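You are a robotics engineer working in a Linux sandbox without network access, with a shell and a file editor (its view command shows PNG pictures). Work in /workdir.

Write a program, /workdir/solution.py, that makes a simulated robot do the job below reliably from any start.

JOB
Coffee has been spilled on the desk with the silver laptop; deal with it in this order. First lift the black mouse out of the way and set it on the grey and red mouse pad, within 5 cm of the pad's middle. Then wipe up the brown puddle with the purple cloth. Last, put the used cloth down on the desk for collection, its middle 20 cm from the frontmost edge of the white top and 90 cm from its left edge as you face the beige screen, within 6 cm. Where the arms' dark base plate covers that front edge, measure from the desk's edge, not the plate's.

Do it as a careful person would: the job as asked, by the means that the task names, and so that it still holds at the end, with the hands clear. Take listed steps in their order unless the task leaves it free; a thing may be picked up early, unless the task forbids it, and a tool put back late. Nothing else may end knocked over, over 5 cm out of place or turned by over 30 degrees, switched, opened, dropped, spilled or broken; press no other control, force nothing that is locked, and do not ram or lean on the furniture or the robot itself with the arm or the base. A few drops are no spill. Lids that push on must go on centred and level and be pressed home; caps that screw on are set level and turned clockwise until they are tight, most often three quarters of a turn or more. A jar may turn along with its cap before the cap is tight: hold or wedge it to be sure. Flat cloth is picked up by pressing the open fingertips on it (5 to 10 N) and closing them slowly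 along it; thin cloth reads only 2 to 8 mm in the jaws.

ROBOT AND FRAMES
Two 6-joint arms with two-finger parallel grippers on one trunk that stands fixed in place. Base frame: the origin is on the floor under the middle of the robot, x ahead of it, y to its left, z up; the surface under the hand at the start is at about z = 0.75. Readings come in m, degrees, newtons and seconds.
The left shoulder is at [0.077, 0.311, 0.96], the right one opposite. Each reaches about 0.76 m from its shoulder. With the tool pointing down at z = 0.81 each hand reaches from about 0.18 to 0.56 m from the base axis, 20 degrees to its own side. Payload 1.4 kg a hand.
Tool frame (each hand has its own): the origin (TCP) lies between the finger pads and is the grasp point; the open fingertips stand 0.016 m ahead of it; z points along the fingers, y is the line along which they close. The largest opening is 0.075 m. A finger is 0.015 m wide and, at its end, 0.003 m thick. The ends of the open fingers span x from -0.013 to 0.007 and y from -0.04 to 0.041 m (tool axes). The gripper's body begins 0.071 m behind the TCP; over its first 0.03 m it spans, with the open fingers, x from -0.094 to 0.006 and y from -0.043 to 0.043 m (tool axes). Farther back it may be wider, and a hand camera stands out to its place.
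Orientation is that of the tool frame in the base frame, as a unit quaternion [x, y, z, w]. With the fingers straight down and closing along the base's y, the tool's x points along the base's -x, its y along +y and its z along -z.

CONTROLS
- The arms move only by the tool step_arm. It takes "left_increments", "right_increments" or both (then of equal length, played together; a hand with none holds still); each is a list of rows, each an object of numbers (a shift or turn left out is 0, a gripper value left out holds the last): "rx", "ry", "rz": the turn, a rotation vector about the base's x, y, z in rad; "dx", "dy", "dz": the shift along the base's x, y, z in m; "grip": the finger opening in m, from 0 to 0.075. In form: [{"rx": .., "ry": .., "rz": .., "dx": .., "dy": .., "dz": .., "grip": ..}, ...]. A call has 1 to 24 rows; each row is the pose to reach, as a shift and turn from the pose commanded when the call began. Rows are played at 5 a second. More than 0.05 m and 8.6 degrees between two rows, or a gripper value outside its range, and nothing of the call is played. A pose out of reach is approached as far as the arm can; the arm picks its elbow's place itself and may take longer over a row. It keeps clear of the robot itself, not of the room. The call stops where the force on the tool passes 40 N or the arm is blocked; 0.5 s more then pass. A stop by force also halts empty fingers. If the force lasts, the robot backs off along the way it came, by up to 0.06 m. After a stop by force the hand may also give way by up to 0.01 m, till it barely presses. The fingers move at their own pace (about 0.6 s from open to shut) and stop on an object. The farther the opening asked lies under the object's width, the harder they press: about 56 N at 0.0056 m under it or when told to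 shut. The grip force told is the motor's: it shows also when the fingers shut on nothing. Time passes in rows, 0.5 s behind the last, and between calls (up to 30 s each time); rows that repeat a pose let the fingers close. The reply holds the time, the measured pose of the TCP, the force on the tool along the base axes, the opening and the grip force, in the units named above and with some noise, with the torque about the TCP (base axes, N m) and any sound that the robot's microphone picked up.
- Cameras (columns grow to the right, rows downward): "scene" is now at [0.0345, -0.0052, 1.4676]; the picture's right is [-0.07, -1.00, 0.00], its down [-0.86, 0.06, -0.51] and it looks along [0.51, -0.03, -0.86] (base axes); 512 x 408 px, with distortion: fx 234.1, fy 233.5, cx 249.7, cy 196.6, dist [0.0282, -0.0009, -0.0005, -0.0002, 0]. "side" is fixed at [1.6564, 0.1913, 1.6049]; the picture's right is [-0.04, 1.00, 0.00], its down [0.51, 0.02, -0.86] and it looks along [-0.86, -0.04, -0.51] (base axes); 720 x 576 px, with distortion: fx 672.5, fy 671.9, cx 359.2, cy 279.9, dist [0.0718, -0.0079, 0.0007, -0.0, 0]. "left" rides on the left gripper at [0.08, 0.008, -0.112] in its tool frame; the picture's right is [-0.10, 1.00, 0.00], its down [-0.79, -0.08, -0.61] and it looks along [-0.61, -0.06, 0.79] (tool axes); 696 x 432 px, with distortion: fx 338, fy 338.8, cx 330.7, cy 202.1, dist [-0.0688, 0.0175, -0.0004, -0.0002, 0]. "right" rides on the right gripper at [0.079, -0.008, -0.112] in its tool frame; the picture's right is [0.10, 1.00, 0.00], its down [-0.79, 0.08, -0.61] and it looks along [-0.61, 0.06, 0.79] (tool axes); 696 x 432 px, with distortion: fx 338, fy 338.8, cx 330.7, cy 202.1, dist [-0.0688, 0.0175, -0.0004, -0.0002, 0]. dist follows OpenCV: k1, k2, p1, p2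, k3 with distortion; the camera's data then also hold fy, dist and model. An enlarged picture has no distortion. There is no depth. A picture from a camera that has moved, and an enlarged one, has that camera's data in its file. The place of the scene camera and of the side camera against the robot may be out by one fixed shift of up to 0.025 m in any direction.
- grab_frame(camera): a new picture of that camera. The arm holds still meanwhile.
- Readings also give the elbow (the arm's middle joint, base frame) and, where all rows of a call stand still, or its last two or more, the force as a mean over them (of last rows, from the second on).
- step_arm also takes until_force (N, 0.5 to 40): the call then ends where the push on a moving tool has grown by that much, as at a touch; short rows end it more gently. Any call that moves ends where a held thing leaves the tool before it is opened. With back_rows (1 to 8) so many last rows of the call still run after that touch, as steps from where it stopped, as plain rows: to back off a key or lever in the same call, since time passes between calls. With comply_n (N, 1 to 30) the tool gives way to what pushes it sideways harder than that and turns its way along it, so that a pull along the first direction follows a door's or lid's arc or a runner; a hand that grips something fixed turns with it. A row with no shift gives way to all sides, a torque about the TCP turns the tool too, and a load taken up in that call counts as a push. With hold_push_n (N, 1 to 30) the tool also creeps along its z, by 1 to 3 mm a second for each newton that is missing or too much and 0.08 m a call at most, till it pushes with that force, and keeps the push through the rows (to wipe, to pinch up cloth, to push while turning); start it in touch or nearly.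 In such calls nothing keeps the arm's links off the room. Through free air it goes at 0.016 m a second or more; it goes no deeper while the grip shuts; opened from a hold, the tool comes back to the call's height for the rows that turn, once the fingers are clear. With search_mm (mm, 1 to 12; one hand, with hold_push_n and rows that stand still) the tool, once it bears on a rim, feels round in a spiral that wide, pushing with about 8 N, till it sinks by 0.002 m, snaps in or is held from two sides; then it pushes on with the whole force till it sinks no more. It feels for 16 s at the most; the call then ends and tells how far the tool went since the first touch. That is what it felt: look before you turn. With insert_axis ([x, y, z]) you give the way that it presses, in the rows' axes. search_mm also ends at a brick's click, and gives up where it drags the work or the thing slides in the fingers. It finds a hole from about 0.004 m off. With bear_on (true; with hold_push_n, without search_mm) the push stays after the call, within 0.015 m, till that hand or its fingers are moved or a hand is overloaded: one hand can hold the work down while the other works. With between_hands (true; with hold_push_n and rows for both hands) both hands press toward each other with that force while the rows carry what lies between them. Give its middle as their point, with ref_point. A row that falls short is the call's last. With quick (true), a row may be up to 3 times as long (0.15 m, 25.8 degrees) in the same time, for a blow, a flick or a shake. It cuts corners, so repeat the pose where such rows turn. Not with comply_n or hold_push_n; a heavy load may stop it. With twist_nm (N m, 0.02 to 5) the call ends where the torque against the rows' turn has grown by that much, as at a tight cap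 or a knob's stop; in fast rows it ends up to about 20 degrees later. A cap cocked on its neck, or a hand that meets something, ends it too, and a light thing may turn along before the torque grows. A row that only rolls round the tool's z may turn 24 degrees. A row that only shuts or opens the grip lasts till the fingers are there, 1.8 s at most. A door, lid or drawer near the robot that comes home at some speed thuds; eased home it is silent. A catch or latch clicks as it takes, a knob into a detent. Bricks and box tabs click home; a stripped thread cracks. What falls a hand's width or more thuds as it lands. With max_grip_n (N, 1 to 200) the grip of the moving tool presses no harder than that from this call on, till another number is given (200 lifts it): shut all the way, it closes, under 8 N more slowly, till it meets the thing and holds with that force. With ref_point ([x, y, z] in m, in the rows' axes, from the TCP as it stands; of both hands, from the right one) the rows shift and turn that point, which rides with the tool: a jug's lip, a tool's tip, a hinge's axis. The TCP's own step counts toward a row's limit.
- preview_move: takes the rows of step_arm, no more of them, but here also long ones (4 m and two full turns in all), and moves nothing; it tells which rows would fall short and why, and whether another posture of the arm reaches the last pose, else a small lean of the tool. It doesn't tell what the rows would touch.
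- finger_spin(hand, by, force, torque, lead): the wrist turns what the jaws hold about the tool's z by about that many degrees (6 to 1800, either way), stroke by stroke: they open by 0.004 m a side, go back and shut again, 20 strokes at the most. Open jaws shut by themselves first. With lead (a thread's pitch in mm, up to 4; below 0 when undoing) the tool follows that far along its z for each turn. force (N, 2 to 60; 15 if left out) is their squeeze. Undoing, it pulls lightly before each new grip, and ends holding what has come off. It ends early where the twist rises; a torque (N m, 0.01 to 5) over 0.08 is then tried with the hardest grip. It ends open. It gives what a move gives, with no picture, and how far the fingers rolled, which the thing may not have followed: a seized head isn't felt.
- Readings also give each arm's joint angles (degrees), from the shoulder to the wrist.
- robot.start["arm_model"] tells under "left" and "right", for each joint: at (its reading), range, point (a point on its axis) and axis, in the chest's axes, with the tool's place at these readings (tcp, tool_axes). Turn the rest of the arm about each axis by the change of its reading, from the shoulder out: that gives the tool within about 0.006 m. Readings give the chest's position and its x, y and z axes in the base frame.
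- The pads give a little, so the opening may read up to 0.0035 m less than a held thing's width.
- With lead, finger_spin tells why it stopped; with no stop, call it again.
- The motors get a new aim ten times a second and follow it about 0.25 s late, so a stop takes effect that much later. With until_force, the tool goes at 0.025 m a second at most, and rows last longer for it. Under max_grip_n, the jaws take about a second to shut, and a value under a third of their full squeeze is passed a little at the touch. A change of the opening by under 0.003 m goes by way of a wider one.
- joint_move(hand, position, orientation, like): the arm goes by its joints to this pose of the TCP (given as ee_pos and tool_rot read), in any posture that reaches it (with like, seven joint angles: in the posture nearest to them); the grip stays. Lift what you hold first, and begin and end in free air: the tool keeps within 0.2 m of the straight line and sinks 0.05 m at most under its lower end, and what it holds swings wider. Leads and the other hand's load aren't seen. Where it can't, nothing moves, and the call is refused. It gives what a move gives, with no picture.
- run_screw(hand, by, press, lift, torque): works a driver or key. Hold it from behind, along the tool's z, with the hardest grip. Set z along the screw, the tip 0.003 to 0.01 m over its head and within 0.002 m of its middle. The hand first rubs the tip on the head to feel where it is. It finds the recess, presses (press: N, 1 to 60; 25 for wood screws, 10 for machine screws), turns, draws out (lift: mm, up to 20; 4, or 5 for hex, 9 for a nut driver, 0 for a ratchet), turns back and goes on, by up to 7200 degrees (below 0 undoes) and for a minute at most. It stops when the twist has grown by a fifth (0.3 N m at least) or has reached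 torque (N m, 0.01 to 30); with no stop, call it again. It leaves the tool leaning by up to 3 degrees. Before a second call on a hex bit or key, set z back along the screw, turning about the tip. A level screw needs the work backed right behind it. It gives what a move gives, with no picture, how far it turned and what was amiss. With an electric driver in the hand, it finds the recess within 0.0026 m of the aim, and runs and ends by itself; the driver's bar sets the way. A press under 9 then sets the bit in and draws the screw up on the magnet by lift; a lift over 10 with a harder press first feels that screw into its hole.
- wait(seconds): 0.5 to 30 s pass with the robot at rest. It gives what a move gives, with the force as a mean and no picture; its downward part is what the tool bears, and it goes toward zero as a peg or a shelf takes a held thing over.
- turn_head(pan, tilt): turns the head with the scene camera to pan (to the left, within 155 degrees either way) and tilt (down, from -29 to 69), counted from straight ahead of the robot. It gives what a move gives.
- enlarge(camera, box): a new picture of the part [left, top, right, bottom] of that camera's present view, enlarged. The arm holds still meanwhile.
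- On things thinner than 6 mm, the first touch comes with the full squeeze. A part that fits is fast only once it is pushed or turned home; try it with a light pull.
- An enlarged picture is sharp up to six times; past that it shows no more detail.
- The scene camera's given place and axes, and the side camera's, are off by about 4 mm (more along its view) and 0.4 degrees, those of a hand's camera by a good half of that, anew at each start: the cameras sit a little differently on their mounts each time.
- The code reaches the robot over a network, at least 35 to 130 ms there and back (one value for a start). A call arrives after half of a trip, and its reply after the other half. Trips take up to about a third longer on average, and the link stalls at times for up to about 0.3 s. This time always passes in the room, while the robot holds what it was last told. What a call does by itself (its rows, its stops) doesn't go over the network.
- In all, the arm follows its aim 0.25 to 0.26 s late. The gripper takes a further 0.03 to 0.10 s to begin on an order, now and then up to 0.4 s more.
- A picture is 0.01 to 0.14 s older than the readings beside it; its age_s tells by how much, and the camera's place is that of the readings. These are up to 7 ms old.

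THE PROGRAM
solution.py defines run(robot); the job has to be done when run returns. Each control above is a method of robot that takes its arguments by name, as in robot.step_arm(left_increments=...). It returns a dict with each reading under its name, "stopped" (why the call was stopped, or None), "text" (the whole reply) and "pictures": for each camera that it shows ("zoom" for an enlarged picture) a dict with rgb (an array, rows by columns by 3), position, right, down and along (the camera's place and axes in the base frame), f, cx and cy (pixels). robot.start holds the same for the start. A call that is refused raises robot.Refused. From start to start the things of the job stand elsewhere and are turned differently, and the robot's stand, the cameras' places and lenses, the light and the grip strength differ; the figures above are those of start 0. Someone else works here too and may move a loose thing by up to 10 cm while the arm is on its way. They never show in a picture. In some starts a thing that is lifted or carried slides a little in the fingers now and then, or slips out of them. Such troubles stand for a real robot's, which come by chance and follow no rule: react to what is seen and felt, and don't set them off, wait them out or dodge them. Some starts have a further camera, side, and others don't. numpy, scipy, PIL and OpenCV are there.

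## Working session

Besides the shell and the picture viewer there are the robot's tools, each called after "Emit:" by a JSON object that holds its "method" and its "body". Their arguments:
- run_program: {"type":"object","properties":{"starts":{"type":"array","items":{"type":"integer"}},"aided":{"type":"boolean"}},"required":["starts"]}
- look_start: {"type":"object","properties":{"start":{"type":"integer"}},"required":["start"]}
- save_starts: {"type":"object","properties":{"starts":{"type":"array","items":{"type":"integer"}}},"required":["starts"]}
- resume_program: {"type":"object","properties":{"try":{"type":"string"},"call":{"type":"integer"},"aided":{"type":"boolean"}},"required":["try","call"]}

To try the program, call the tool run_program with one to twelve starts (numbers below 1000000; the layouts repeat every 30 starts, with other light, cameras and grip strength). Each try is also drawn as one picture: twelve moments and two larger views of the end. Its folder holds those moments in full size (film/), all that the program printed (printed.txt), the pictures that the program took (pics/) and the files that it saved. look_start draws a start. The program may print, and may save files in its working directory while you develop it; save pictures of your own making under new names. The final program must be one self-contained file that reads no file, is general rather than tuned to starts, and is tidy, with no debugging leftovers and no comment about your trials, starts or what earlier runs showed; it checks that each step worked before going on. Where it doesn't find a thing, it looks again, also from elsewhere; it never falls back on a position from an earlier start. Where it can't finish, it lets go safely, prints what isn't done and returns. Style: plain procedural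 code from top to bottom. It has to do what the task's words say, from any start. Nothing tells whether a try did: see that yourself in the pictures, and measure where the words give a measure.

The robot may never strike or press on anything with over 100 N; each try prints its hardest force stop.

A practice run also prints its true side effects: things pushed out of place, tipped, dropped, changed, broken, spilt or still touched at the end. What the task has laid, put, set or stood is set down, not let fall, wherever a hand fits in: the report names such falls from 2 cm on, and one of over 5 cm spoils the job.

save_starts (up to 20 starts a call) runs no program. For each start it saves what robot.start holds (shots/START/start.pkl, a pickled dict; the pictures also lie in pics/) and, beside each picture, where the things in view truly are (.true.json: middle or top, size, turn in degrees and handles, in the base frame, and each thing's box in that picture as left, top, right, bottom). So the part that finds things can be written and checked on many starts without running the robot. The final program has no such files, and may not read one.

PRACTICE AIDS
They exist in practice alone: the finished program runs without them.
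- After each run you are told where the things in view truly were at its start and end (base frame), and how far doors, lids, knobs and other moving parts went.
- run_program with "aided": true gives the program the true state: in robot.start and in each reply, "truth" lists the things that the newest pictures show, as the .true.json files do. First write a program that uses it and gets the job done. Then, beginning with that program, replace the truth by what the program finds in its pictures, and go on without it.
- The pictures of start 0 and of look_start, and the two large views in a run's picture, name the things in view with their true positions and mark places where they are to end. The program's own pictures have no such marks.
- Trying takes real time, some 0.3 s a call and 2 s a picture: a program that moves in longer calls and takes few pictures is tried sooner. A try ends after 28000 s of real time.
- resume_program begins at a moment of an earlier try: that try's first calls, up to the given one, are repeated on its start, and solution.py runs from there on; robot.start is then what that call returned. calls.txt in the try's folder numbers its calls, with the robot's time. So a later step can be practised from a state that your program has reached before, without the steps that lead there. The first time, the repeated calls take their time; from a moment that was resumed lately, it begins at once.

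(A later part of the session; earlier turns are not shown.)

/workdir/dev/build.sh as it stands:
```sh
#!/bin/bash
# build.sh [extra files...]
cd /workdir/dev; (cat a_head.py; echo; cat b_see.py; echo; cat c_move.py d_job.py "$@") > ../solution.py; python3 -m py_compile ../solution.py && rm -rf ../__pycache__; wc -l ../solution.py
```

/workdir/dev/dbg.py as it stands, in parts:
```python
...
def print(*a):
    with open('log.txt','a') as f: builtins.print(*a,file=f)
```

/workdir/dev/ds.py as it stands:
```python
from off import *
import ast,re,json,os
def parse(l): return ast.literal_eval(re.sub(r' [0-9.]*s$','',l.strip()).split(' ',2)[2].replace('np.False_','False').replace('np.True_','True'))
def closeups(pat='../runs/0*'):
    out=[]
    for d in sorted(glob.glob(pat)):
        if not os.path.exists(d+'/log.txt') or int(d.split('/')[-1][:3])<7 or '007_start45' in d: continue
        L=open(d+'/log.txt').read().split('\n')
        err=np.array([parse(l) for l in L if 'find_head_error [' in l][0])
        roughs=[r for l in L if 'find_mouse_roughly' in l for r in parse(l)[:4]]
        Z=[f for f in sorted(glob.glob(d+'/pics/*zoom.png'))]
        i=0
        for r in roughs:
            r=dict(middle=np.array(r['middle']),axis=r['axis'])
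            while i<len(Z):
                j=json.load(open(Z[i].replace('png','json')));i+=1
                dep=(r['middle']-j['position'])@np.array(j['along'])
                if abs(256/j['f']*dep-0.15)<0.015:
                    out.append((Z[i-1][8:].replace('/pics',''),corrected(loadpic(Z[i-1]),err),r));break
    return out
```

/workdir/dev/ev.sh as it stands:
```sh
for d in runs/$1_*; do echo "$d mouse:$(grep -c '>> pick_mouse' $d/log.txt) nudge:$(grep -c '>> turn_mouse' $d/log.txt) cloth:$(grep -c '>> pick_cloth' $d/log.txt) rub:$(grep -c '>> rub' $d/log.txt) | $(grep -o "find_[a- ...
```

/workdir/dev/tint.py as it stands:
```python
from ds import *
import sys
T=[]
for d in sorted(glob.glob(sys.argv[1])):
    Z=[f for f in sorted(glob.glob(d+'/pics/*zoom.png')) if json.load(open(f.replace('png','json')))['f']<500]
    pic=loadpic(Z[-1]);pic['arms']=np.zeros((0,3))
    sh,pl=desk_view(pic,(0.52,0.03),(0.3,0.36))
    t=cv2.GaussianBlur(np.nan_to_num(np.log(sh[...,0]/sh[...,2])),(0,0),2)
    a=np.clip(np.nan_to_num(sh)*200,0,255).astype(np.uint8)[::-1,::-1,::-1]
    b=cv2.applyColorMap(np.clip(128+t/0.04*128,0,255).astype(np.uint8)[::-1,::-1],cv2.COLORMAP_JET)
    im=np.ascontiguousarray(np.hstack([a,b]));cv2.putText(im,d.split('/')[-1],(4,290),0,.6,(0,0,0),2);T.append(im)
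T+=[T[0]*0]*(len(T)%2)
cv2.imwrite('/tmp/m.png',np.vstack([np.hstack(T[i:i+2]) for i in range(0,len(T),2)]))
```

Emit:
{"method": "run_program", "body": {"starts": [62,92,71,214,137,99]}}

```text
start 62: the program ran to its end; ended at 292 s after 199 calls; force stops 0; side effects: none; picture: runs/015_start62/film.png
truly, at the start (base frame, m): mouse middle [0.656, 0.222, 0.768], turned 28.0 degrees; mouse pad middle [0.593, -0.054, 0.751], its own corners [[0.488, 0.073, 0.752], [0.488, -0.18, 0.752], [0.699, -0.18, 0.752], [0.699, 0.072, 0.752]], 100% lying open; purple cloth middle [0.622, -0.333, 0.757], its own corners [[0.722, -0.418, 0.752], [0.724, -0.413, 0.755], [0.723, -0.409, 0.759], [0.71, -0.418, 0.763]], 26% lying open; desk front strip top [0.246, 0.295, 0.75], turned -90.0 degrees; USB stick middle [0.45, 0.694, 0.754], turned 0.0 degrees; surface cleaner bottle trigger middle [0.641, 0.721, 0.93], turned to -0.0 degrees (shut 0.0, open 20.0); surface cleaner bottle middle [0.63, 0.75, 0.862], turned 110.0 degrees; left mouse button middle [0.63, 0.243, 0.774], turned to -0.0 degrees (shut 0.0, open 2.0); scroll wheel middle [0.641, 0.249, 0.774], turned to 0.0 degrees (shut 0.0, open 360.0)
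truly, at the end (base frame, m): mouse middle [0.59, -0.062, 0.77], turned 63.0 degrees; mouse pad middle [0.593, -0.054, 0.751], its own corners [[0.489, 0.072, 0.752], [0.488, -0.18, 0.752], [0.699, -0.18, 0.752], [0.698, 0.072, 0.752]], 100% lying open; purple cloth middle [0.318, -0.044, 0.766], its own corners [[0.375, -0.095, 0.752], [0.414, -0.07, 0.752], [0.429, -0.073, 0.752], [0.43, -0.076, 0.755]], 22% lying open; desk front strip top [0.246, 0.295, 0.75], turned -90.0 degrees; USB stick middle [0.45, 0.694, 0.754], turned 0.0 degrees
truly, parts that move: surface cleaner bottle trigger turns from 0 (shut) to 20 (open) degrees: -0 at the start, -0 to -0 on the way, -0 at the end; left mouse button turns from 0 (shut) to 2 (open) degrees: -0 at the start, -0 to -0 on the way, -0 at the end; scroll wheel turns from 0 (shut) to 360 (open) degrees: 0 at the start, 0 to 0 on the way, 0 at the end; right mouse button turns from 0 (shut) to 2 (open) degrees: -0 at the start, -0 to -0 on the way, -0 at the end; laptop lid turns from 0 (shut) to 130 (open) degrees: -0 at the start, -0 to -0 on the way, -0 at the end
faults ['mouse_drop', 'cloth_stale', 'shift', 'cloth_drop_after', 'cloth_drop_end']
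Done: mouse on the pad, coffee wiped up, cloth put down.

start 92: the program ran to its end; ended at 292 s after 203 calls; force stops 0; side effects: none; picture: runs/015_start92/film.png
truly, at the start (base frame, m): mouse middle [0.656, 0.222, 0.768], turned 29.0 degrees; mouse pad middle [0.593, -0.053, 0.751], its own corners [[0.488, 0.073, 0.752], [0.488, -0.18, 0.752], [0.699, -0.18, 0.752], [0.699, 0.073, 0.752]], 100% lying open; purple cloth middle [0.622, -0.333, 0.757], its own corners [[0.722, -0.418, 0.752], [0.724, -0.412, 0.755], [0.723, -0.409, 0.759], [0.71, -0.418, 0.763]], 26% lying open; desk front strip top [0.246, 0.295, 0.75], turned -90.0 degrees; USB stick middle [0.45, 0.695, 0.754], turned 0.0 degrees
truly, at the end (base frame, m): mouse middle [0.586, -0.06, 0.77], turned 64.0 degrees; mouse pad middle [0.594, -0.054, 0.751], its own corners [[0.489, 0.073, 0.752], [0.488, -0.18, 0.752], [0.699, -0.18, 0.752], [0.699, 0.073, 0.752]], 100% lying open; purple cloth middle [0.314, -0.024, 0.769], its own corners [[0.394, -0.051, 0.752], [0.417, -0.053, 0.752], [0.424, -0.048, 0.754], [0.421, -0.058, 0.758]], 20% lying open; desk front strip top [0.246, 0.295, 0.75], turned -90.0 degrees; USB stick middle [0.45, 0.695, 0.754], turned 0.0 degrees
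truly, parts that move: left mouse button turns from 0 (shut) to 2 (open) degrees: -0 at the start, -0 to -0 on the way, -0 at the end; scroll wheel turns from 0 (shut) to 360 (open) degrees: 0 at the start, 0 to 0 on the way, -0 at the end; right mouse button turns from 0 (shut) to 2 (open) degrees: -0 at the start, -0 to -0 on the way, -0 at the end; laptop lid turns from 0 (shut) to 130 (open) degrees: -0 at the start, -0 to -0 on the way, -0 at the end; surface cleaner bottle trigger turns from 0 (shut) to 20 (open) degrees: -0 at the start, -0 to -0 on the way, -0 at the end
faults ['mouse_drop', 'cloth_stale', 'shift', 'cloth_drop_after', 'cloth_drop_end']
Done: mouse on the pad, coffee wiped up, cloth put down.

start 71: the program ran to its end; ended at 236 s after 157 calls; force stops 0; side effects: none; picture: runs/015_start71/film.png
truly, at the start (base frame, m): mouse middle [0.543, 0.339, 0.768], turned -142.0 degrees; mouse pad middle [0.593, -0.004, 0.751], its own corners [[0.488, 0.123, 0.752], [0.488, -0.13, 0.752], [0.699, -0.13, 0.752], [0.699, 0.122, 0.752]], 100% lying open; purple cloth middle [0.622, -0.283, 0.757], its own corners [[0.722, -0.368, 0.752], [0.724, -0.363, 0.755], [0.723, -0.359, 0.759], [0.71, -0.368, 0.763]], 26% lying open; desk front strip top [0.246, 0.345, 0.75], turned -90.0 degrees; right mouse button middle [0.551, 0.305, 0.773], turned to -0.0 degrees (shut 0.0, open 2.0); scroll wheel middle [0.562, 0.314, 0.774], turned to 0.0 degrees (shut 0.0, open 360.0); USB stick middle [0.45, 0.744, 0.754], turned 0.0 degrees; left mouse button middle [0.573, 0.322, 0.774], turned to -0.0 degrees (shut 0.0, open 2.0)
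truly, at the end (base frame, m): mouse middle [0.603, 0.012, 0.77], turned -119.0 degrees; mouse pad middle [0.593, -0.004, 0.751], its own corners [[0.488, 0.123, 0.752], [0.488, -0.13, 0.752], [0.699, -0.13, 0.752], [0.699, 0.122, 0.752]], 100% lying open; purple cloth middle [0.327, 0.012, 0.767], its own corners [[0.4, 0.021, 0.752], [0.434, 0.062, 0.752], [0.433, 0.069, 0.754], [0.434, 0.063, 0.758]], 21% lying open; desk front strip top [0.246, 0.345, 0.75], turned -90.0 degrees
truly, parts that move: right mouse button turns from 0 (shut) to 2 (open) degrees: -0 at the start, -0 to -0 on the way, -0 at the end; scroll wheel turns from 0 (shut) to 360 (open) degrees: 0 at the start, 0 to 0 on the way, -0 at the end; left mouse button turns from 0 (shut) to 2 (open) degrees: -0 at the start, -0 to -0 on the way, -0 at the end; surface cleaner bottle trigger turns from 0 (shut) to 20 (open) degrees: -0 at the start, -0 to -0 on the way, -0 at the end; laptop lid turns from 0 (shut) to 130 (open) degrees: -0 at the start, -0 to -0 on the way, -0 at the end
faults ['mouse_stale', 'shift', 'cloth_drop_before', 'cloth_drop_end']
Done: mouse on the pad, coffee wiped up, cloth put down.

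start 214: the program ran to its end; ended at 357 s after 246 calls; force stops 0; side effects: none; picture: runs/015_start214/film.png
truly, at the start (base frame, m): mouse middle [0.693, 0.055, 0.768], turned 30.0 degrees; mouse pad middle [0.594, -0.104, 0.751], its own corners [[0.609, 0.06, 0.752], [0.43, -0.119, 0.752], [0.579, -0.267, 0.752], [0.757, -0.089, 0.752]], 100% lying open; purple cloth middle [0.416, -0.322, 0.757], its own corners [[0.427, -0.453, 0.752], [0.432, -0.45, 0.755], [0.434, -0.447, 0.759], [0.419, -0.444, 0.763]], 26% lying open; desk front strip top [0.595, 0.388, 0.75], turned -135.0 degrees; left mouse button middle [0.666, 0.076, 0.774], turned to -0.0 degrees (shut 0.0, open 2.0); scroll wheel middle [0.678, 0.082, 0.774], turned to -0.0 degrees (shut 0.0, open 360.0); right mouse button middle [0.69, 0.09, 0.773], turned to -0.0 degrees (shut 0.0, open 2.0); pen cup middle [0.683, -0.451, 0.8], turned -135.0 degrees
truly, at the end (base frame, m): mouse middle [0.594, -0.107, 0.77], turned 52.0 degrees; mouse pad middle [0.594, -0.104, 0.751], its own corners [[0.609, 0.059, 0.752], [0.43, -0.119, 0.752], [0.579, -0.267, 0.752], [0.757, -0.089, 0.752]], 100% lying open; purple cloth middle [0.421, 0.107, 0.77], its own corners [[0.397, 0.134, 0.761], [0.447, 0.084, 0.764], [0.527, 0.049, 0.752], [0.515, 0.035, 0.752]], 18% lying open; desk front strip top [0.595, 0.388, 0.75], turned -135.0 degrees
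truly, parts that move: left mouse button turns from 0 (shut) to 2 (open) degrees: -0 at the start, -0 to -0 on the way, -0 at the end; scroll wheel turns from 0 (shut) to 360 (open) degrees: -0 at the start, -0 to -0 on the way, -0 at the end; right mouse button turns from 0 (shut) to 2 (open) degrees: -0 at the start, -0 to -0 on the way, -0 at the end; laptop lid turns from 0 (shut) to 130 (open) degrees: -0 at the start, -0 to -0 on the way, -0 at the end
faults ['mouse_drop', 'cloth_stale', 'shift', 'cloth_drop_after', 'cloth_drop_end']
Done: mouse on the pad, coffee wiped up, cloth put down.

start 137: the program ran to its end; ended at 314 s after 220 calls; force stops 0; side effects: none; picture: runs/015_start137/film.png
truly, at the start (base frame, m): mouse middle [0.598, 0.233, 0.768], turned -15.0 degrees; mouse pad middle [0.593, -0.054, 0.751], its own corners [[0.488, 0.073, 0.752], [0.488, -0.18, 0.752], [0.699, -0.18, 0.752], [0.699, 0.072, 0.752]], 100% lying open; purple cloth middle [0.622, -0.333, 0.757], its own corners [[0.722, -0.418, 0.752], [0.724, -0.413, 0.755], [0.723, -0.409, 0.759], [0.71, -0.418, 0.763]], 26% lying open; desk front strip top [0.246, 0.295, 0.75], turned -90.0 degrees; USB stick middle [0.45, 0.694, 0.754], turned 0.0 degrees; surface cleaner bottle trigger middle [0.641, 0.721, 0.93], turned to -0.0 degrees (shut 0.0, open 20.0); surface cleaner bottle middle [0.63, 0.75, 0.862], turned 110.0 degrees; left mouse button middle [0.593, 0.267, 0.774], turned to -0.0 degrees (shut 0.0, open 2.0); scroll wheel middle [0.606, 0.263, 0.774], turned to 0.0 degrees (shut 0.0, open 360.0); right mouse button middle [0.62, 0.26, 0.773], turned to -0.0 degrees (shut 0.0, open 2.0)
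truly, at the end (base frame, m): mouse middle [0.597, -0.057, 0.77], turned 55.0 degrees; mouse pad middle [0.594, -0.054, 0.751], its own corners [[0.49, 0.072, 0.752], [0.489, -0.18, 0.752], [0.699, -0.18, 0.752], [0.698, 0.072, 0.752]], 100% lying open; purple cloth middle [0.317, -0.025, 0.768], its own corners [[0.378, -0.108, 0.754], [0.391, -0.1, 0.754], [0.405, -0.092, 0.755], [0.403, -0.101, 0.759]], 20% lying open; desk front strip top [0.246, 0.295, 0.75], turned -90.0 degrees; USB stick middle [0.45, 0.694, 0.754], turned 0.0 degrees
truly, parts that move: surface cleaner bottle trigger turns from 0 (shut) to 20 (open) degrees: -0 at the start, -0 to -0 on the way, -0 at the end; left mouse button turns from 0 (shut) to 2 (open) degrees: -0 at the start, -0 to -0 on the way, -0 at the end; scroll wheel turns from 0 (shut) to 360 (open) degrees: 0 at the start, 0 to 0 on the way, 0 at the end; right mouse button turns from 0 (shut) to 2 (open) degrees: -0 at the start, -0 to -0 on the way, -0 at the end; laptop lid turns from 0 (shut) to 130 (open) degrees: -0 at the start, -0 to -0 on the way, -0 at the end
faults ['mouse_drop', 'cloth_stale', 'shift', 'cloth_drop_after', 'cloth_drop_end']
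Done: mouse on the pad, coffee wiped up, cloth put down.

start 99: the program ran to its end; ended at 191 s after 139 calls; force stops 0; side effects: none; picture: runs/015_start99/film.png
truly, at the start (base frame, m): mouse middle [0.694, 0.22, 0.768], turned -106.0 degrees; mouse pad middle [0.593, -0.004, 0.751], its own corners [[0.488, 0.123, 0.752], [0.488, -0.13, 0.752], [0.699, -0.13, 0.752], [0.699, 0.122, 0.752]], 100% lying open; purple cloth middle [0.622, -0.283, 0.757], its own corners [[0.722, -0.368, 0.752], [0.724, -0.363, 0.755], [0.723, -0.359, 0.759], [0.71, -0.368, 0.763]], 26% lying open; desk front strip top [0.246, 0.345, 0.75], turned -90.0 degrees; USB stick middle [0.45, 0.744, 0.754], turned 0.0 degrees; surface cleaner bottle trigger middle [0.641, 0.771, 0.93], turned to -0.0 degrees (shut 0.0, open 20.0); surface cleaner bottle middle [0.63, 0.8, 0.862], turned 110.0 degrees
truly, at the end (base frame, m): mouse middle [0.606, -0.021, 0.77], turned -117.0 degrees; mouse pad middle [0.594, -0.004, 0.751], its own corners [[0.488, 0.123, 0.752], [0.488, -0.13, 0.752], [0.699, -0.13, 0.752], [0.699, 0.122, 0.752]], 100% lying open; purple cloth middle [0.287, -0.008, 0.769], its own corners [[0.367, 0.03, 0.755], [0.393, 0.044, 0.752], [0.397, 0.046, 0.756], [0.396, 0.038, 0.761]], 23% lying open; desk front strip top [0.246, 0.345, 0.75], turned -90.0 degrees
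truly, parts that move: surface cleaner bottle trigger turns from 0 (shut) to 20 (open) degrees: -0 at the start, -0 to -0 on the way, -0 at the end; right mouse button turns from 0 (shut) to 2 (open) degrees: -0 at the start, -0 to -0 on the way, -0 at the end; scroll wheel turns from 0 (shut) to 360 (open) degrees: 0 at the start, 0 to 0 on the way, -0 at the end; left mouse button turns from 0 (shut) to 2 (open) degrees: -0 at the start, -0 to -0 on the way, -0 at the end; laptop lid turns from 0 (shut) to 130 (open) degrees: -0 at the start, -0 to -0 on the way, -0 at the end
faults ['mouse_stale', 'shift', 'cloth_drop_before', 'cloth_drop_end']
Done: mouse on the pad, coffee wiped up, cloth put down.
```

```bash
cd /workdir; bash dev/ev.sh 015; for d in runs/015_*; do awk -v d=$d '/>> pick_mouse/{f=1} f&&/>> touch_down/{match(last,/lat=[-0-9.]*/);printf "%s %s\n", d, substr(last,RSTART,RLENGTH);f=0} {last=$0} /<< pick_mouse/{f=0}' $d/log.txt; done | tr '\n' ';'; echo; grep -h 'out of reach\|left the tool' runs/015_*/log.txt | cut -c1-260 | head; cd dev; python3 tint.py '../runs/015_*'; ./build.sh; awk 'length>120' ../solution.py; python3 -m pyflakes ../solution.py 2>&1 | head
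```

```text
runs/015_start137 mouse:4 nudge:0 cloth:4 rub:3 |  2 left the tool 1 still_there False 
runs/015_start214 mouse:2 nudge:2 cloth:5 rub:3 |  1 out of reach 1 still_there False 
runs/015_start62 mouse:3 nudge:0 cloth:4 rub:3 |  5 find_mouse None 1 still_there False 
runs/015_start71 mouse:2 nudge:0 cloth:3 rub:4 |  1 find_hand_shift None 
runs/015_start92 mouse:3 nudge:0 cloth:4 rub:3 |  5 find_mouse None 1 still_there False 
runs/015_start99 mouse:2 nudge:0 cloth:2 rub:4 |  1 find_hand_shift None 
runs/015_start137 lat=-0.5;runs/015_start137 lat=-1.5;runs/015_start137 lat=0.9;runs/015_start214 lat=-0.6;runs/015_start214 lat=1.0;runs/015_start62 lat=1.3;runs/015_start62 lat=0.5;runs/015_start71 lat=-0.1;runs/015_start92 lat=-0.2;runs/015_start92 lat=0.9;runs/015_start99 lat=-0.7;
    91.4 l n=5 p=[0.573 0.12  0.81 ] e=[-20.4 173.7   6.9] lat=133.5 er=52.5 tilt=37 F=[-0.9, 0.2, -1.2] gap=0.028 gf=0.1 stopped in row 5 (left hand): the held thing left the tool; the commanded pose is now the measured one ['stopped in row 5 (left hand): the
    164.3 r n=1 p=[ 0.42  -0.324  0.784]  tilt=24 F=[0.2, 0.0, -0.2] gap=0.075 gf=0.1  ["right hand out of reach, approached as far as the arm can: row 1 (row 1: the arm can't take that pose from this posture; short by 0.0 m and 4.0 degrees)"]
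1023 ../solution.py
python3.13: No module named pyflakes
```

View /tmp/m.png

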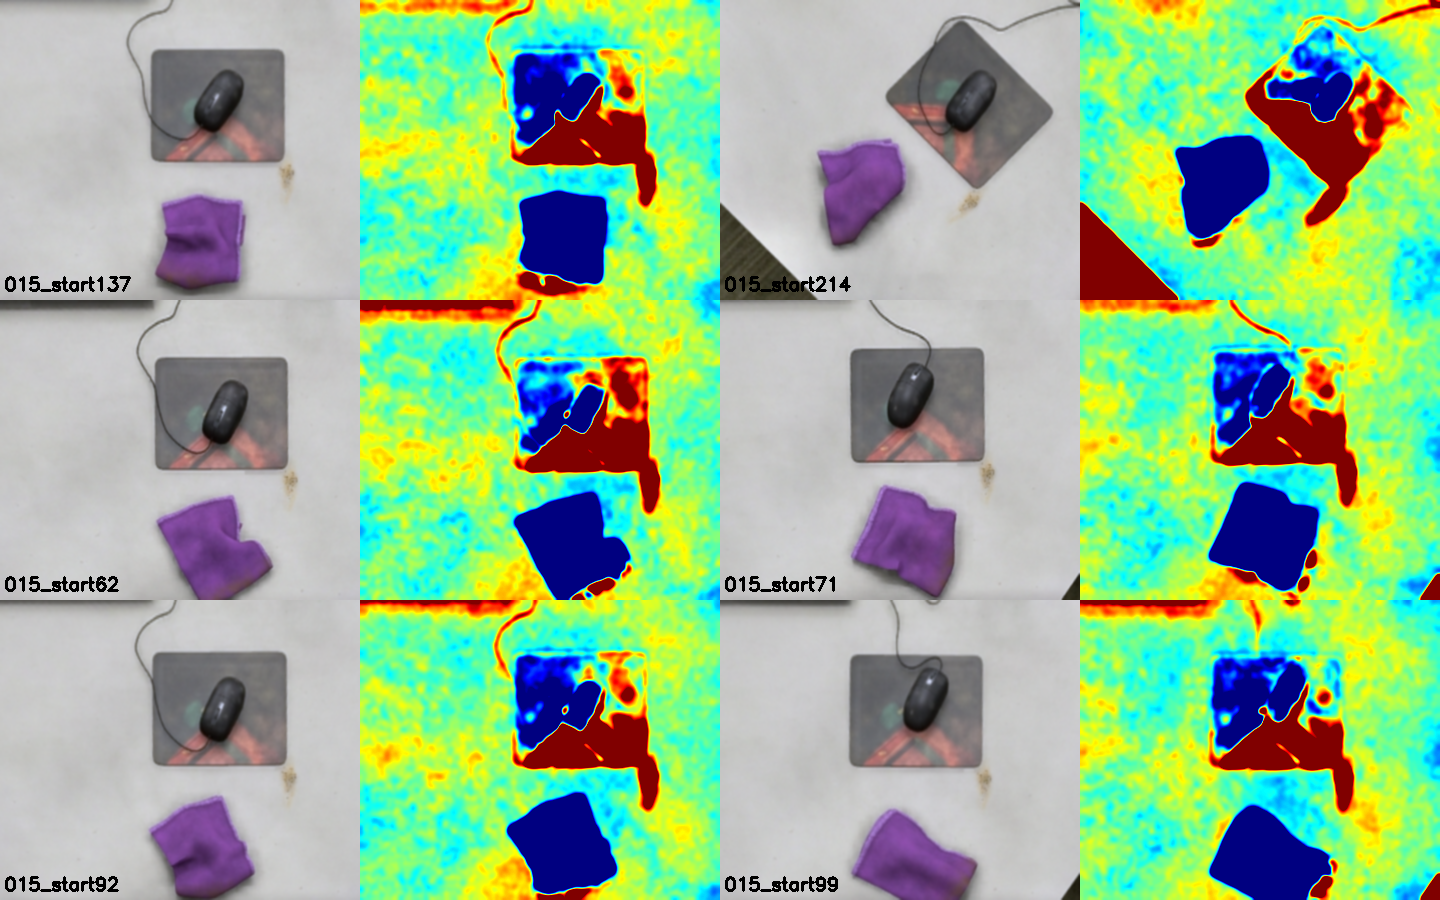

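```bash
cd /workdir; python3 - <<'E'
import ast,re
s=open('solution.py').read();t=ast.parse(s)
names=[n.name for n in t.body if isinstance(n,ast.FunctionDef)]+[x.id for n in t.body if isinstance(n,ast.Assign) for x in ast.walk(n.targets[0]) if isinstance(x,ast.Name)]
print('unused globals',[n for n in names if len(re.findall(r'\b'+n+r'\b',s))<2])
for f in t.body:
    if isinstance(f,ast.FunctionDef):
        st={x.id for x in ast.walk(f) if isinstance(x,ast.Name) and isinstance(x.ctx,ast.Store)}|{a.arg for a in f.args.args}
        ld={x.id for x in ast.walk(f) if isinstance(x,ast.Name) and isinstance(x.ctx,ast.Load)}
        if st-ld-{'_'}: print(f.name,st-ld-{'_'})
E
grep -n 'open(\|truth\|_log\|FAULT\|print(' solution.py; md5sum solution.py; cp solution.py dev/final_candidate1.py
```

```text
unused globals ['run']
1023:    print(f"Not done: {undone}." if undone else "Done: mouse on the pad, coffee wiped up, cloth put down.")
d11d5ae9b4bf4df94b50dd1dc656320e  solution.py
```

Emit:
{"method": "run_program", "body": {"starts": [20,21,22,23,24,25,26,27,28,29]}}

```text
start 20: the program ran to its end; ended at 149 s after 106 calls; force stops 0; side effects: none; picture: runs/016_start20/film.png
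truly, at the start (base frame, m): mouse middle [0.53, 0.279, 0.768], turned -159.0 degrees; mouse pad middle [0.593, -0.054, 0.751], its own corners [[0.488, 0.073, 0.752], [0.488, -0.18, 0.752], [0.699, -0.18, 0.752], [0.699, 0.072, 0.752]], 100% lying open; purple cloth middle [0.622, -0.333, 0.757], its own corners [[0.722, -0.418, 0.752], [0.724, -0.413, 0.755], [0.723, -0.409, 0.759], [0.71, -0.418, 0.763]], 26% lying open; desk front strip top [0.246, 0.295, 0.75], turned -90.0 degrees; right mouse button middle [0.528, 0.244, 0.773], turned to -0.0 degrees (shut 0.0, open 2.0); scroll wheel middle [0.541, 0.25, 0.774], turned to 0.0 degrees (shut 0.0, open 360.0); left mouse button middle [0.554, 0.254, 0.774], turned to -0.0 degrees (shut 0.0, open 2.0)
truly, at the end (base frame, m): mouse middle [0.6, -0.053, 0.77], turned -122.0 degrees; mouse pad middle [0.593, -0.054, 0.751], its own corners [[0.488, 0.073, 0.752], [0.488, -0.18, 0.752], [0.699, -0.18, 0.752], [0.699, 0.072, 0.752]], 100% lying open; purple cloth middle [0.324, -0.062, 0.769], its own corners [[0.375, -0.094, 0.752], [0.44, -0.046, 0.752], [0.441, -0.033, 0.755], [0.44, -0.045, 0.759]], 22% lying open; desk front strip top [0.246, 0.295, 0.75], turned -90.0 degrees; USB stick middle [0.45, 0.694, 0.754], turned 0.0 degrees
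truly, parts that move: right mouse button turns from 0 (shut) to 2 (open) degrees: -0 at the start, -0 to -0 on the way, -0 at the end; scroll wheel turns from 0 (shut) to 360 (open) degrees: 0 at the start, 0 to 0 on the way, -0 at the end; left mouse button turns from 0 (shut) to 2 (open) degrees: -0 at the start, -0 to -0 on the way, -0 at the end; surface cleaner bottle trigger turns from 0 (shut) to 20 (open) degrees: -0 at the start, -0 to -0 on the way, -0 at the end; laptop lid turns from 0 (shut) to 130 (open) degrees: -0 at the start, -0 to -0 on the way, -0 at the end
Done: mouse on the pad, coffee wiped up, cloth put down.

start 21: the program ran to its end; ended at 153 s after 111 calls; force stops 0; side effects: none; picture: runs/016_start21/film.png
truly, at the start (base frame, m): mouse middle [0.602, 0.271, 0.768], turned 51.0 degrees; mouse pad middle [0.593, -0.104, 0.751], its own corners [[0.488, 0.023, 0.752], [0.488, -0.23, 0.752], [0.699, -0.23, 0.752], [0.699, 0.022, 0.752]], 100% lying open; purple cloth middle [0.622, -0.383, 0.757], its own corners [[0.722, -0.468, 0.752], [0.724, -0.463, 0.755], [0.723, -0.459, 0.759], [0.71, -0.468, 0.763]], 26% lying open; desk front strip top [0.246, 0.245, 0.75], turned -90.0 degrees; USB stick middle [0.45, 0.644, 0.754], turned 0.0 degrees; left mouse button middle [0.569, 0.281, 0.774], turned to -0.0 degrees (shut 0.0, open 2.0); scroll wheel middle [0.578, 0.29, 0.774], turned to 0.0 degrees (shut 0.0, open 360.0); right mouse button middle [0.587, 0.302, 0.773], turned to -0.0 degrees (shut 0.0, open 2.0); surface cleaner bottle trigger middle [0.641, 0.671, 0.93], turned to -0.0 degrees (shut 0.0, open 20.0)
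truly, at the end (base frame, m): mouse middle [0.596, -0.096, 0.77], turned 53.0 degrees; mouse pad middle [0.593, -0.104, 0.751], its own corners [[0.488, 0.023, 0.752], [0.488, -0.23, 0.752], [0.699, -0.23, 0.752], [0.699, 0.022, 0.752]], 100% lying open; purple cloth middle [0.308, -0.091, 0.772], its own corners [[0.388, -0.106, 0.752], [0.407, -0.086, 0.752], [0.425, -0.07, 0.752], [0.427, -0.078, 0.752]], 19% lying open; desk front strip top [0.246, 0.245, 0.75], turned -90.0 degrees; USB stick middle [0.45, 0.644, 0.754], turned 0.0 degrees
truly, parts that move: left mouse button turns from 0 (shut) to 2 (open) degrees: -0 at the start, -0 to -0 on the way, -0 at the end; scroll wheel turns from 0 (shut) to 360 (open) degrees: 0 at the start, 0 to 0 on the way, 0 at the end; right mouse button turns from 0 (shut) to 2 (open) degrees: -0 at the start, -0 to -0 on the way, -0 at the end; surface cleaner bottle trigger turns from 0 (shut) to 20 (open) degrees: -0 at the start, -0 to -0 on the way, -0 at the end; laptop lid turns from 0 (shut) to 130 (open) degrees: -0 at the start, -0 to -0 on the way, -0 at the end
Done: mouse on the pad, coffee wiped up, cloth put down.

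start 22: the program ran to its end; ended at 251 s after 182 calls; force stops 0; side effects: none; picture: runs/016_start22/film.png
truly, at the start (base frame, m): mouse middle [0.679, 0.14, 0.768], turned -79.0 degrees; mouse pad middle [0.593, -0.104, 0.751], its own corners [[0.488, 0.023, 0.752], [0.488, -0.23, 0.752], [0.699, -0.23, 0.752], [0.699, 0.022, 0.752]], 100% lying open; purple cloth middle [0.622, -0.383, 0.757], its own corners [[0.722, -0.468, 0.752], [0.724, -0.463, 0.755], [0.723, -0.459, 0.759], [0.71, -0.468, 0.763]], 26% lying open; desk front strip top [0.246, 0.245, 0.75], turned -90.0 degrees; USB stick middle [0.45, 0.644, 0.754], turned 0.0 degrees; surface cleaner bottle trigger middle [0.641, 0.671, 0.93], turned to -0.0 degrees (shut 0.0, open 20.0); surface cleaner bottle middle [0.63, 0.7, 0.862], turned 110.0 degrees
truly, at the end (base frame, m): mouse middle [0.595, -0.099, 0.77], turned -130.0 degrees; mouse pad middle [0.593, -0.104, 0.751], its own corners [[0.488, 0.023, 0.752], [0.489, -0.23, 0.752], [0.699, -0.23, 0.752], [0.698, 0.022, 0.752]], 100% lying open; purple cloth middle [0.314, -0.091, 0.772], its own corners [[0.415, -0.071, 0.752], [0.418, -0.059, 0.752], [0.429, -0.062, 0.752], [0.428, -0.072, 0.755]], 20% lying open; desk front strip top [0.246, 0.245, 0.75], turned -90.0 degrees; USB stick middle [0.45, 0.644, 0.754], turned 0.0 degrees
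truly, parts that move: surface cleaner bottle trigger turns from 0 (shut) to 20 (open) degrees: -0 at the start, -0 to -0 on the way, -0 at the end; right mouse button turns from 0 (shut) to 2 (open) degrees: -0 at the start, -0 to -0 on the way, -0 at the end; scroll wheel turns from 0 (shut) to 360 (open) degrees: 0 at the start, 0 to 2.5 on the way, 2.5 at the end; left mouse button turns from 0 (shut) to 2 (open) degrees: -0 at the start, -0 to -0 on the way, -0 at the end; laptop lid turns from 0 (shut) to 130 (open) degrees: -0 at the start, -0 to -0 on the way, -0 at the end
Done: mouse on the pad, coffee wiped up, cloth put down.

start 23: the program ran to its end; ended at 166 s after 109 calls; force stops 0; side effects: none; picture: runs/016_start23/film.png
truly, at the start (base frame, m): mouse middle [0.606, 0.282, 0.768], turned 65.0 degrees; mouse pad middle [0.593, -0.104, 0.751], its own corners [[0.488, 0.023, 0.752], [0.488, -0.23, 0.752], [0.699, -0.23, 0.752], [0.699, 0.022, 0.752]], 100% lying open; purple cloth middle [0.622, -0.383, 0.757], its own corners [[0.722, -0.468, 0.752], [0.724, -0.463, 0.755], [0.723, -0.459, 0.759], [0.71, -0.468, 0.763]], 26% lying open; desk front strip top [0.246, 0.245, 0.75], turned -90.0 degrees; USB stick middle [0.45, 0.644, 0.754], turned 0.0 degrees; right mouse button middle [0.584, 0.308, 0.773], turned to -0.0 degrees (shut 0.0, open 2.0); scroll wheel middle [0.578, 0.295, 0.774], turned to -0.0 degrees (shut 0.0, open 360.0); left mouse button middle [0.572, 0.283, 0.774], turned to -0.0 degrees (shut 0.0, open 2.0); surface cleaner bottle trigger middle [0.641, 0.671, 0.93], turned to -0.0 degrees (shut 0.0, open 20.0)
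truly, at the end (base frame, m): mouse middle [0.586, -0.106, 0.77], turned 52.0 degrees; mouse pad middle [0.593, -0.104, 0.751], its own corners [[0.488, 0.023, 0.752], [0.488, -0.23, 0.752], [0.699, -0.23, 0.752], [0.699, 0.022, 0.752]], 100% lying open; purple cloth middle [0.32, -0.094, 0.772], its own corners [[0.367, -0.076, 0.752], [0.406, -0.113, 0.752], [0.442, -0.081, 0.752], [0.44, -0.093, 0.758]], 20% lying open; desk front strip top [0.246, 0.245, 0.75], turned -90.0 degrees; USB stick middle [0.45, 0.644, 0.754], turned 0.0 degrees
truly, parts that move: right mouse button turns from 0 (shut) to 2 (open) degrees: -0 at the start, -0 to -0 on the way, -0 at the end; scroll wheel turns from 0 (shut) to 360 (open) degrees: -0 at the start, -0 to -0 on the way, -0 at the end; left mouse button turns from 0 (shut) to 2 (open) degrees: -0 at the start, -0 to -0 on the way, -0 at the end; surface cleaner bottle trigger turns from 0 (shut) to 20 (open) degrees: -0 at the start, -0 to -0 on the way, -0 at the end; laptop lid turns from 0 (shut) to 130 (open) degrees: -0 at the start, -0 to -0 on the way, -0 at the end
Done: mouse on the pad, coffee wiped up, cloth put down.

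start 24: the program ran to its end; ended at 160 s after 111 calls; force stops 0; side effects: none; picture: runs/016_start24/film.png
truly, at the start (base frame, m): mouse middle [0.568, 0.152, 0.768], turned -25.0 degrees; mouse pad middle [0.593, -0.054, 0.751], its own corners [[0.488, 0.073, 0.752], [0.488, -0.18, 0.752], [0.699, -0.18, 0.752], [0.699, 0.072, 0.752]], 100% lying open; purple cloth middle [0.622, -0.333, 0.757], its own corners [[0.722, -0.418, 0.752], [0.724, -0.413, 0.755], [0.723, -0.409, 0.759], [0.71, -0.418, 0.763]], 26% lying open; desk front strip top [0.246, 0.295, 0.75], turned -90.0 degrees; USB stick middle [0.45, 0.694, 0.754], turned 0.0 degrees; surface cleaner bottle trigger middle [0.641, 0.721, 0.93], turned to -0.0 degrees (shut 0.0, open 20.0); surface cleaner bottle middle [0.63, 0.75, 0.862], turned 110.0 degrees; left mouse button middle [0.57, 0.186, 0.774], turned to -0.0 degrees (shut 0.0, open 2.0); scroll wheel middle [0.581, 0.18, 0.774], turned to 0.0 degrees (shut 0.0, open 360.0)
truly, at the end (base frame, m): mouse middle [0.597, -0.057, 0.77], turned -123.0 degrees; mouse pad middle [0.593, -0.054, 0.751], its own corners [[0.488, 0.073, 0.752], [0.488, -0.18, 0.752], [0.699, -0.18, 0.752], [0.699, 0.072, 0.752]], 100% lying open; purple cloth middle [0.328, -0.051, 0.77], its own corners [[0.356, -0.013, 0.752], [0.436, -0.045, 0.752], [0.444, -0.02, 0.752], [0.441, -0.031, 0.756]], 21% lying open; desk front strip top [0.246, 0.295, 0.75], turned -90.0 degrees; USB stick middle [0.45, 0.694, 0.754], turned 0.0 degrees
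truly, parts that move: surface cleaner bottle trigger turns from 0 (shut) to 20 (open) degrees: -0 at the start, -0 to -0 on the way, -0 at the end; left mouse button turns from 0 (shut) to 2 (open) degrees: -0 at the start, -0 to -0 on the way, -0 at the end; scroll wheel turns from 0 (shut) to 360 (open) degrees: 0 at the start, 0 to 0 on the way, -0 at the end; right mouse button turns from 0 (shut) to 2 (open) degrees: -0 at the start, -0 to -0 on the way, -0 at the end; laptop lid turns from 0 (shut) to 130 (open) degrees: -0 at the start, -0 to -0 on the way, -0 at the end
Done: mouse on the pad, coffee wiped up, cloth put down.

start 25: the program ran to its end; ended at 192 s after 139 calls; force stops 0; side effects: none; picture: runs/016_start25/film.png
truly, at the start (base frame, m): mouse middle [0.619, 0.205, 0.768], turned 84.0 degrees; mouse pad middle [0.643, -0.054, 0.751], its own corners [[0.538, 0.073, 0.752], [0.538, -0.18, 0.752], [0.749, -0.18, 0.752], [0.749, 0.072, 0.752]], 100% lying open; purple cloth middle [0.672, -0.333, 0.757], its own corners [[0.772, -0.418, 0.752], [0.774, -0.413, 0.755], [0.773, -0.409, 0.759], [0.76, -0.418, 0.763]], 26% lying open; desk front strip top [0.296, 0.295, 0.75], turned -90.0 degrees; USB stick middle [0.5, 0.694, 0.754], turned 0.0 degrees; surface cleaner bottle trigger middle [0.691, 0.721, 0.93], turned to -0.0 degrees (shut 0.0, open 20.0); right mouse button middle [0.589, 0.223, 0.773], turned to -0.0 degrees (shut 0.0, open 2.0); scroll wheel middle [0.588, 0.208, 0.774], turned to 0.0 degrees (shut 0.0, open 360.0); surface cleaner bottle middle [0.68, 0.75, 0.862], turned 110.0 degrees; left mouse button middle [0.586, 0.195, 0.774], turned to -0.0 degrees (shut 0.0, open 2.0)
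truly, at the end (base frame, m): mouse middle [0.642, -0.05, 0.77], turned 58.0 degrees; mouse pad middle [0.643, -0.054, 0.751], its own corners [[0.538, 0.073, 0.752], [0.538, -0.18, 0.752], [0.749, -0.18, 0.752], [0.749, 0.072, 0.752]], 100% lying open; purple cloth middle [0.367, -0.054, 0.769], its own corners [[0.406, -0.106, 0.752], [0.432, -0.044, 0.755], [0.488, -0.049, 0.752], [0.484, -0.057, 0.758]], 23% lying open; desk front strip top [0.296, 0.295, 0.75], turned -90.0 degrees
truly, parts that move: surface cleaner bottle trigger turns from 0 (shut) to 20 (open) degrees: -0 at the start, -0 to -0 on the way, -0 at the end; right mouse button turns from 0 (shut) to 2 (open) degrees: -0 at the start, -0 to 0.9 on the way, -0 at the end; scroll wheel turns from 0 (shut) to 360 (open) degrees: 0 at the start, 0 to 12 on the way, 12 at the end; left mouse button turns from 0 (shut) to 2 (open) degrees: -0 at the start, -0 to 0.9 on the way, -0 at the end; laptop lid turns from 0 (shut) to 130 (open) degrees: -0 at the start, -0 to -0 on the way, -0 at the end
Done: mouse on the pad, coffee wiped up, cloth put down.

start 26: the program ran to its end; ended at 156 s after 109 calls; force stops 0; side effects: none; picture: runs/016_start26/film.png
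truly, at the start (base frame, m): mouse middle [0.696, 0.3, 0.768], turned -80.0 degrees; mouse pad middle [0.593, -0.054, 0.751], its own corners [[0.488, 0.073, 0.752], [0.488, -0.18, 0.752], [0.699, -0.18, 0.752], [0.699, 0.072, 0.752]], 100% lying open; purple cloth middle [0.622, -0.333, 0.757], its own corners [[0.722, -0.418, 0.752], [0.724, -0.413, 0.755], [0.723, -0.409, 0.759], [0.71, -0.418, 0.763]], 26% lying open; desk front strip top [0.246, 0.295, 0.75], turned -90.0 degrees; USB stick middle [0.45, 0.694, 0.754], turned 0.0 degrees; surface cleaner bottle trigger middle [0.641, 0.721, 0.93], turned to -0.0 degrees (shut 0.0, open 20.0); surface cleaner bottle middle [0.63, 0.75, 0.862], turned 110.0 degrees
truly, at the end (base frame, m): mouse middle [0.598, -0.047, 0.77], turned -123.0 degrees; mouse pad middle [0.593, -0.054, 0.751], its own corners [[0.488, 0.073, 0.752], [0.488, -0.18, 0.752], [0.699, -0.18, 0.752], [0.699, 0.072, 0.752]], 100% lying open; purple cloth middle [0.328, -0.056, 0.768], its own corners [[0.411, -0.035, 0.752], [0.404, -0.033, 0.755], [0.416, -0.007, 0.754], [0.438, -0.029, 0.759]], 23% lying open; desk front strip top [0.246, 0.295, 0.75], turned -90.0 degrees; USB stick middle [0.45, 0.694, 0.754], turned 0.0 degrees
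truly, parts that move: surface cleaner bottle trigger turns from 0 (shut) to 20 (open) degrees: -0 at the start, -0 to -0 on the way, -0 at the end; right mouse button turns from 0 (shut) to 2 (open) degrees: -0 at the start, -0 to -0 on the way, -0 at the end; scroll wheel turns from 0 (shut) to 360 (open) degrees: 0 at the start, 0 to 0 on the way, 0 at the end; left mouse button turns from 0 (shut) to 2 (open) degrees: -0 at the start, -0 to -0 on the way, -0 at the end; laptop lid turns from 0 (shut) to 130 (open) degrees: -0 at the start, -0 to -0 on the way, -0 at the end
Done: mouse on the pad, coffee wiped up, cloth put down.

start 27: the program ran to its end; ended at 164 s after 117 calls; force stops 0; side effects: none; picture: runs/016_start27/film.png
truly, at the start (base frame, m): mouse middle [0.697, 0.316, 0.768], turned -106.0 degrees; mouse pad middle [0.593, -0.104, 0.751], its own corners [[0.488, 0.023, 0.752], [0.488, -0.23, 0.752], [0.699, -0.23, 0.752], [0.699, 0.022, 0.752]], 100% lying open; purple cloth middle [0.622, -0.383, 0.757], its own corners [[0.722, -0.468, 0.752], [0.724, -0.463, 0.755], [0.723, -0.459, 0.759], [0.71, -0.468, 0.763]], 26% lying open; desk front strip top [0.246, 0.245, 0.75], turned -90.0 degrees; USB stick middle [0.45, 0.644, 0.754], turned 0.0 degrees; surface cleaner bottle trigger middle [0.641, 0.671, 0.93], turned to -0.0 degrees (shut 0.0, open 20.0); surface cleaner bottle middle [0.63, 0.7, 0.862], turned 110.0 degrees
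truly, at the end (base frame, m): mouse middle [0.597, -0.102, 0.77], turned -129.0 degrees; mouse pad middle [0.593, -0.104, 0.751], its own corners [[0.488, 0.023, 0.752], [0.488, -0.23, 0.752], [0.699, -0.23, 0.752], [0.699, 0.022, 0.752]], 100% lying open; purple cloth middle [0.313, -0.083, 0.773], its own corners [[0.37, -0.041, 0.752], [0.425, -0.067, 0.752], [0.426, -0.067, 0.755], [0.427, -0.072, 0.757]], 19% lying open; desk front strip top [0.246, 0.245, 0.75], turned -90.0 degrees; USB stick middle [0.45, 0.644, 0.754], turned 0.0 degrees
truly, parts that move: surface cleaner bottle trigger turns from 0 (shut) to 20 (open) degrees: -0 at the start, -0 to -0 on the way, -0 at the end; right mouse button turns from 0 (shut) to 2 (open) degrees: -0 at the start, -0 to -0 on the way, -0 at the end; scroll wheel turns from 0 (shut) to 360 (open) degrees: 0 at the start, 0 to 0 on the way, 0 at the end; left mouse button turns from 0 (shut) to 2 (open) degrees: -0 at the start, -0 to -0 on the way, -0 at the end; laptop lid turns from 0 (shut) to 130 (open) degrees: -0 at the start, -0 to -0 on the way, -0 at the end
Done: mouse on the pad, coffee wiped up, cloth put down.

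start 28: the program ran to its end; ended at 210 s after 144 calls; force stops 0; side effects: none; picture: runs/016_start28/film.png
truly, at the start (base frame, m): mouse middle [0.608, 0.281, 0.768], turned 21.0 degrees; mouse pad middle [0.643, -0.054, 0.751], its own corners [[0.538, 0.073, 0.752], [0.538, -0.18, 0.752], [0.749, -0.18, 0.752], [0.749, 0.072, 0.752]], 100% lying open; purple cloth middle [0.672, -0.333, 0.757], its own corners [[0.772, -0.418, 0.752], [0.774, -0.413, 0.755], [0.773, -0.409, 0.759], [0.76, -0.418, 0.763]], 26% lying open; desk front strip top [0.296, 0.295, 0.75], turned -90.0 degrees; USB stick middle [0.5, 0.694, 0.754], turned 0.0 degrees; left mouse button middle [0.585, 0.306, 0.774], turned to -0.0 degrees (shut 0.0, open 2.0); scroll wheel middle [0.597, 0.31, 0.774], turned to 0.0 degrees (shut 0.0, open 360.0); right mouse button middle [0.611, 0.316, 0.773], turned to -0.0 degrees (shut 0.0, open 2.0); surface cleaner bottle trigger middle [0.691, 0.721, 0.93], turned to -0.0 degrees (shut 0.0, open 20.0); surface cleaner bottle middle [0.68, 0.75, 0.862], turned 110.0 degrees
truly, at the end (base frame, m): mouse middle [0.639, -0.054, 0.77], turned 58.0 degrees; mouse pad middle [0.643, -0.054, 0.751], its own corners [[0.538, 0.073, 0.752], [0.538, -0.18, 0.752], [0.749, -0.18, 0.752], [0.749, 0.072, 0.752]], 100% lying open; purple cloth middle [0.358, -0.053, 0.777], its own corners [[0.409, -0.005, 0.753], [0.454, -0.064, 0.752], [0.468, -0.062, 0.754], [0.463, -0.073, 0.756]], 16% lying open; desk front strip top [0.296, 0.295, 0.75], turned -90.0 degrees
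truly, parts that move: left mouse button turns from 0 (shut) to 2 (open) degrees: -0 at the start, -0 to -0 on the way, -0 at the end; scroll wheel turns from 0 (shut) to 360 (open) degrees: 0 at the start, 0 to 0 on the way, 0 at the end; right mouse button turns from 0 (shut) to 2 (open) degrees: -0 at the start, -0 to -0 on the way, -0 at the end; surface cleaner bottle trigger turns from 0 (shut) to 20 (open) degrees: -0 at the start, -0 to -0 on the way, -0 at the end; laptop lid turns from 0 (shut) to 130 (open) degrees: -0 at the start, -0 to -0 on the way, -0 at the end
Done: mouse on the pad, coffee wiped up, cloth put down.

start 29: the program ran to its end; ended at 158 s after 109 calls; force stops 0; side effects: none; picture: runs/016_start29/film.png
truly, at the start (base frame, m): mouse middle [0.693, 0.32, 0.768], turned 87.0 degrees; mouse pad middle [0.593, -0.054, 0.751], its own corners [[0.488, 0.073, 0.752], [0.488, -0.18, 0.752], [0.699, -0.18, 0.752], [0.699, 0.072, 0.752]], 100% lying open; purple cloth middle [0.622, -0.333, 0.757], its own corners [[0.722, -0.418, 0.752], [0.724, -0.413, 0.755], [0.723, -0.409, 0.759], [0.71, -0.418, 0.763]], 26% lying open; desk front strip top [0.246, 0.295, 0.75], turned -90.0 degrees; USB stick middle [0.45, 0.694, 0.754], turned 0.0 degrees
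truly, at the end (base frame, m): mouse middle [0.593, -0.049, 0.772], turned 58.0 degrees; mouse pad middle [0.593, -0.054, 0.751], its own corners [[0.488, 0.073, 0.752], [0.488, -0.18, 0.752], [0.699, -0.18, 0.752], [0.699, 0.072, 0.752]], 100% lying open; purple cloth middle [0.296, -0.025, 0.772], its own corners [[0.327, 0.013, 0.752], [0.396, -0.012, 0.752], [0.408, 0.011, 0.753], [0.408, 0.003, 0.754]], 18% lying open; desk front strip top [0.246, 0.295, 0.75], turned -90.0 degrees; USB stick middle [0.45, 0.694, 0.754], turned 0.0 degrees
truly, parts that move: left mouse button turns from 0 (shut) to 2 (open) degrees: -0 at the start, -0 to -0 on the way, -0 at the end; scroll wheel turns from 0 (shut) to 360 (open) degrees: 0 at the start, 0 to 0 on the way, 0 at the end; right mouse button turns from 0 (shut) to 2 (open) degrees: -0 at the start, -0 to -0 on the way, -0 at the end; laptop lid turns from 0 (shut) to 130 (open) degrees: -0 at the start, -0 to -0 on the way, -0 at the end; surface cleaner bottle trigger turns from 0 (shut) to 20 (open) degrees: -0 at the start, -0 to -0 on the way, -0 at the end
Done: mouse on the pad, coffee wiped up, cloth put down.
```

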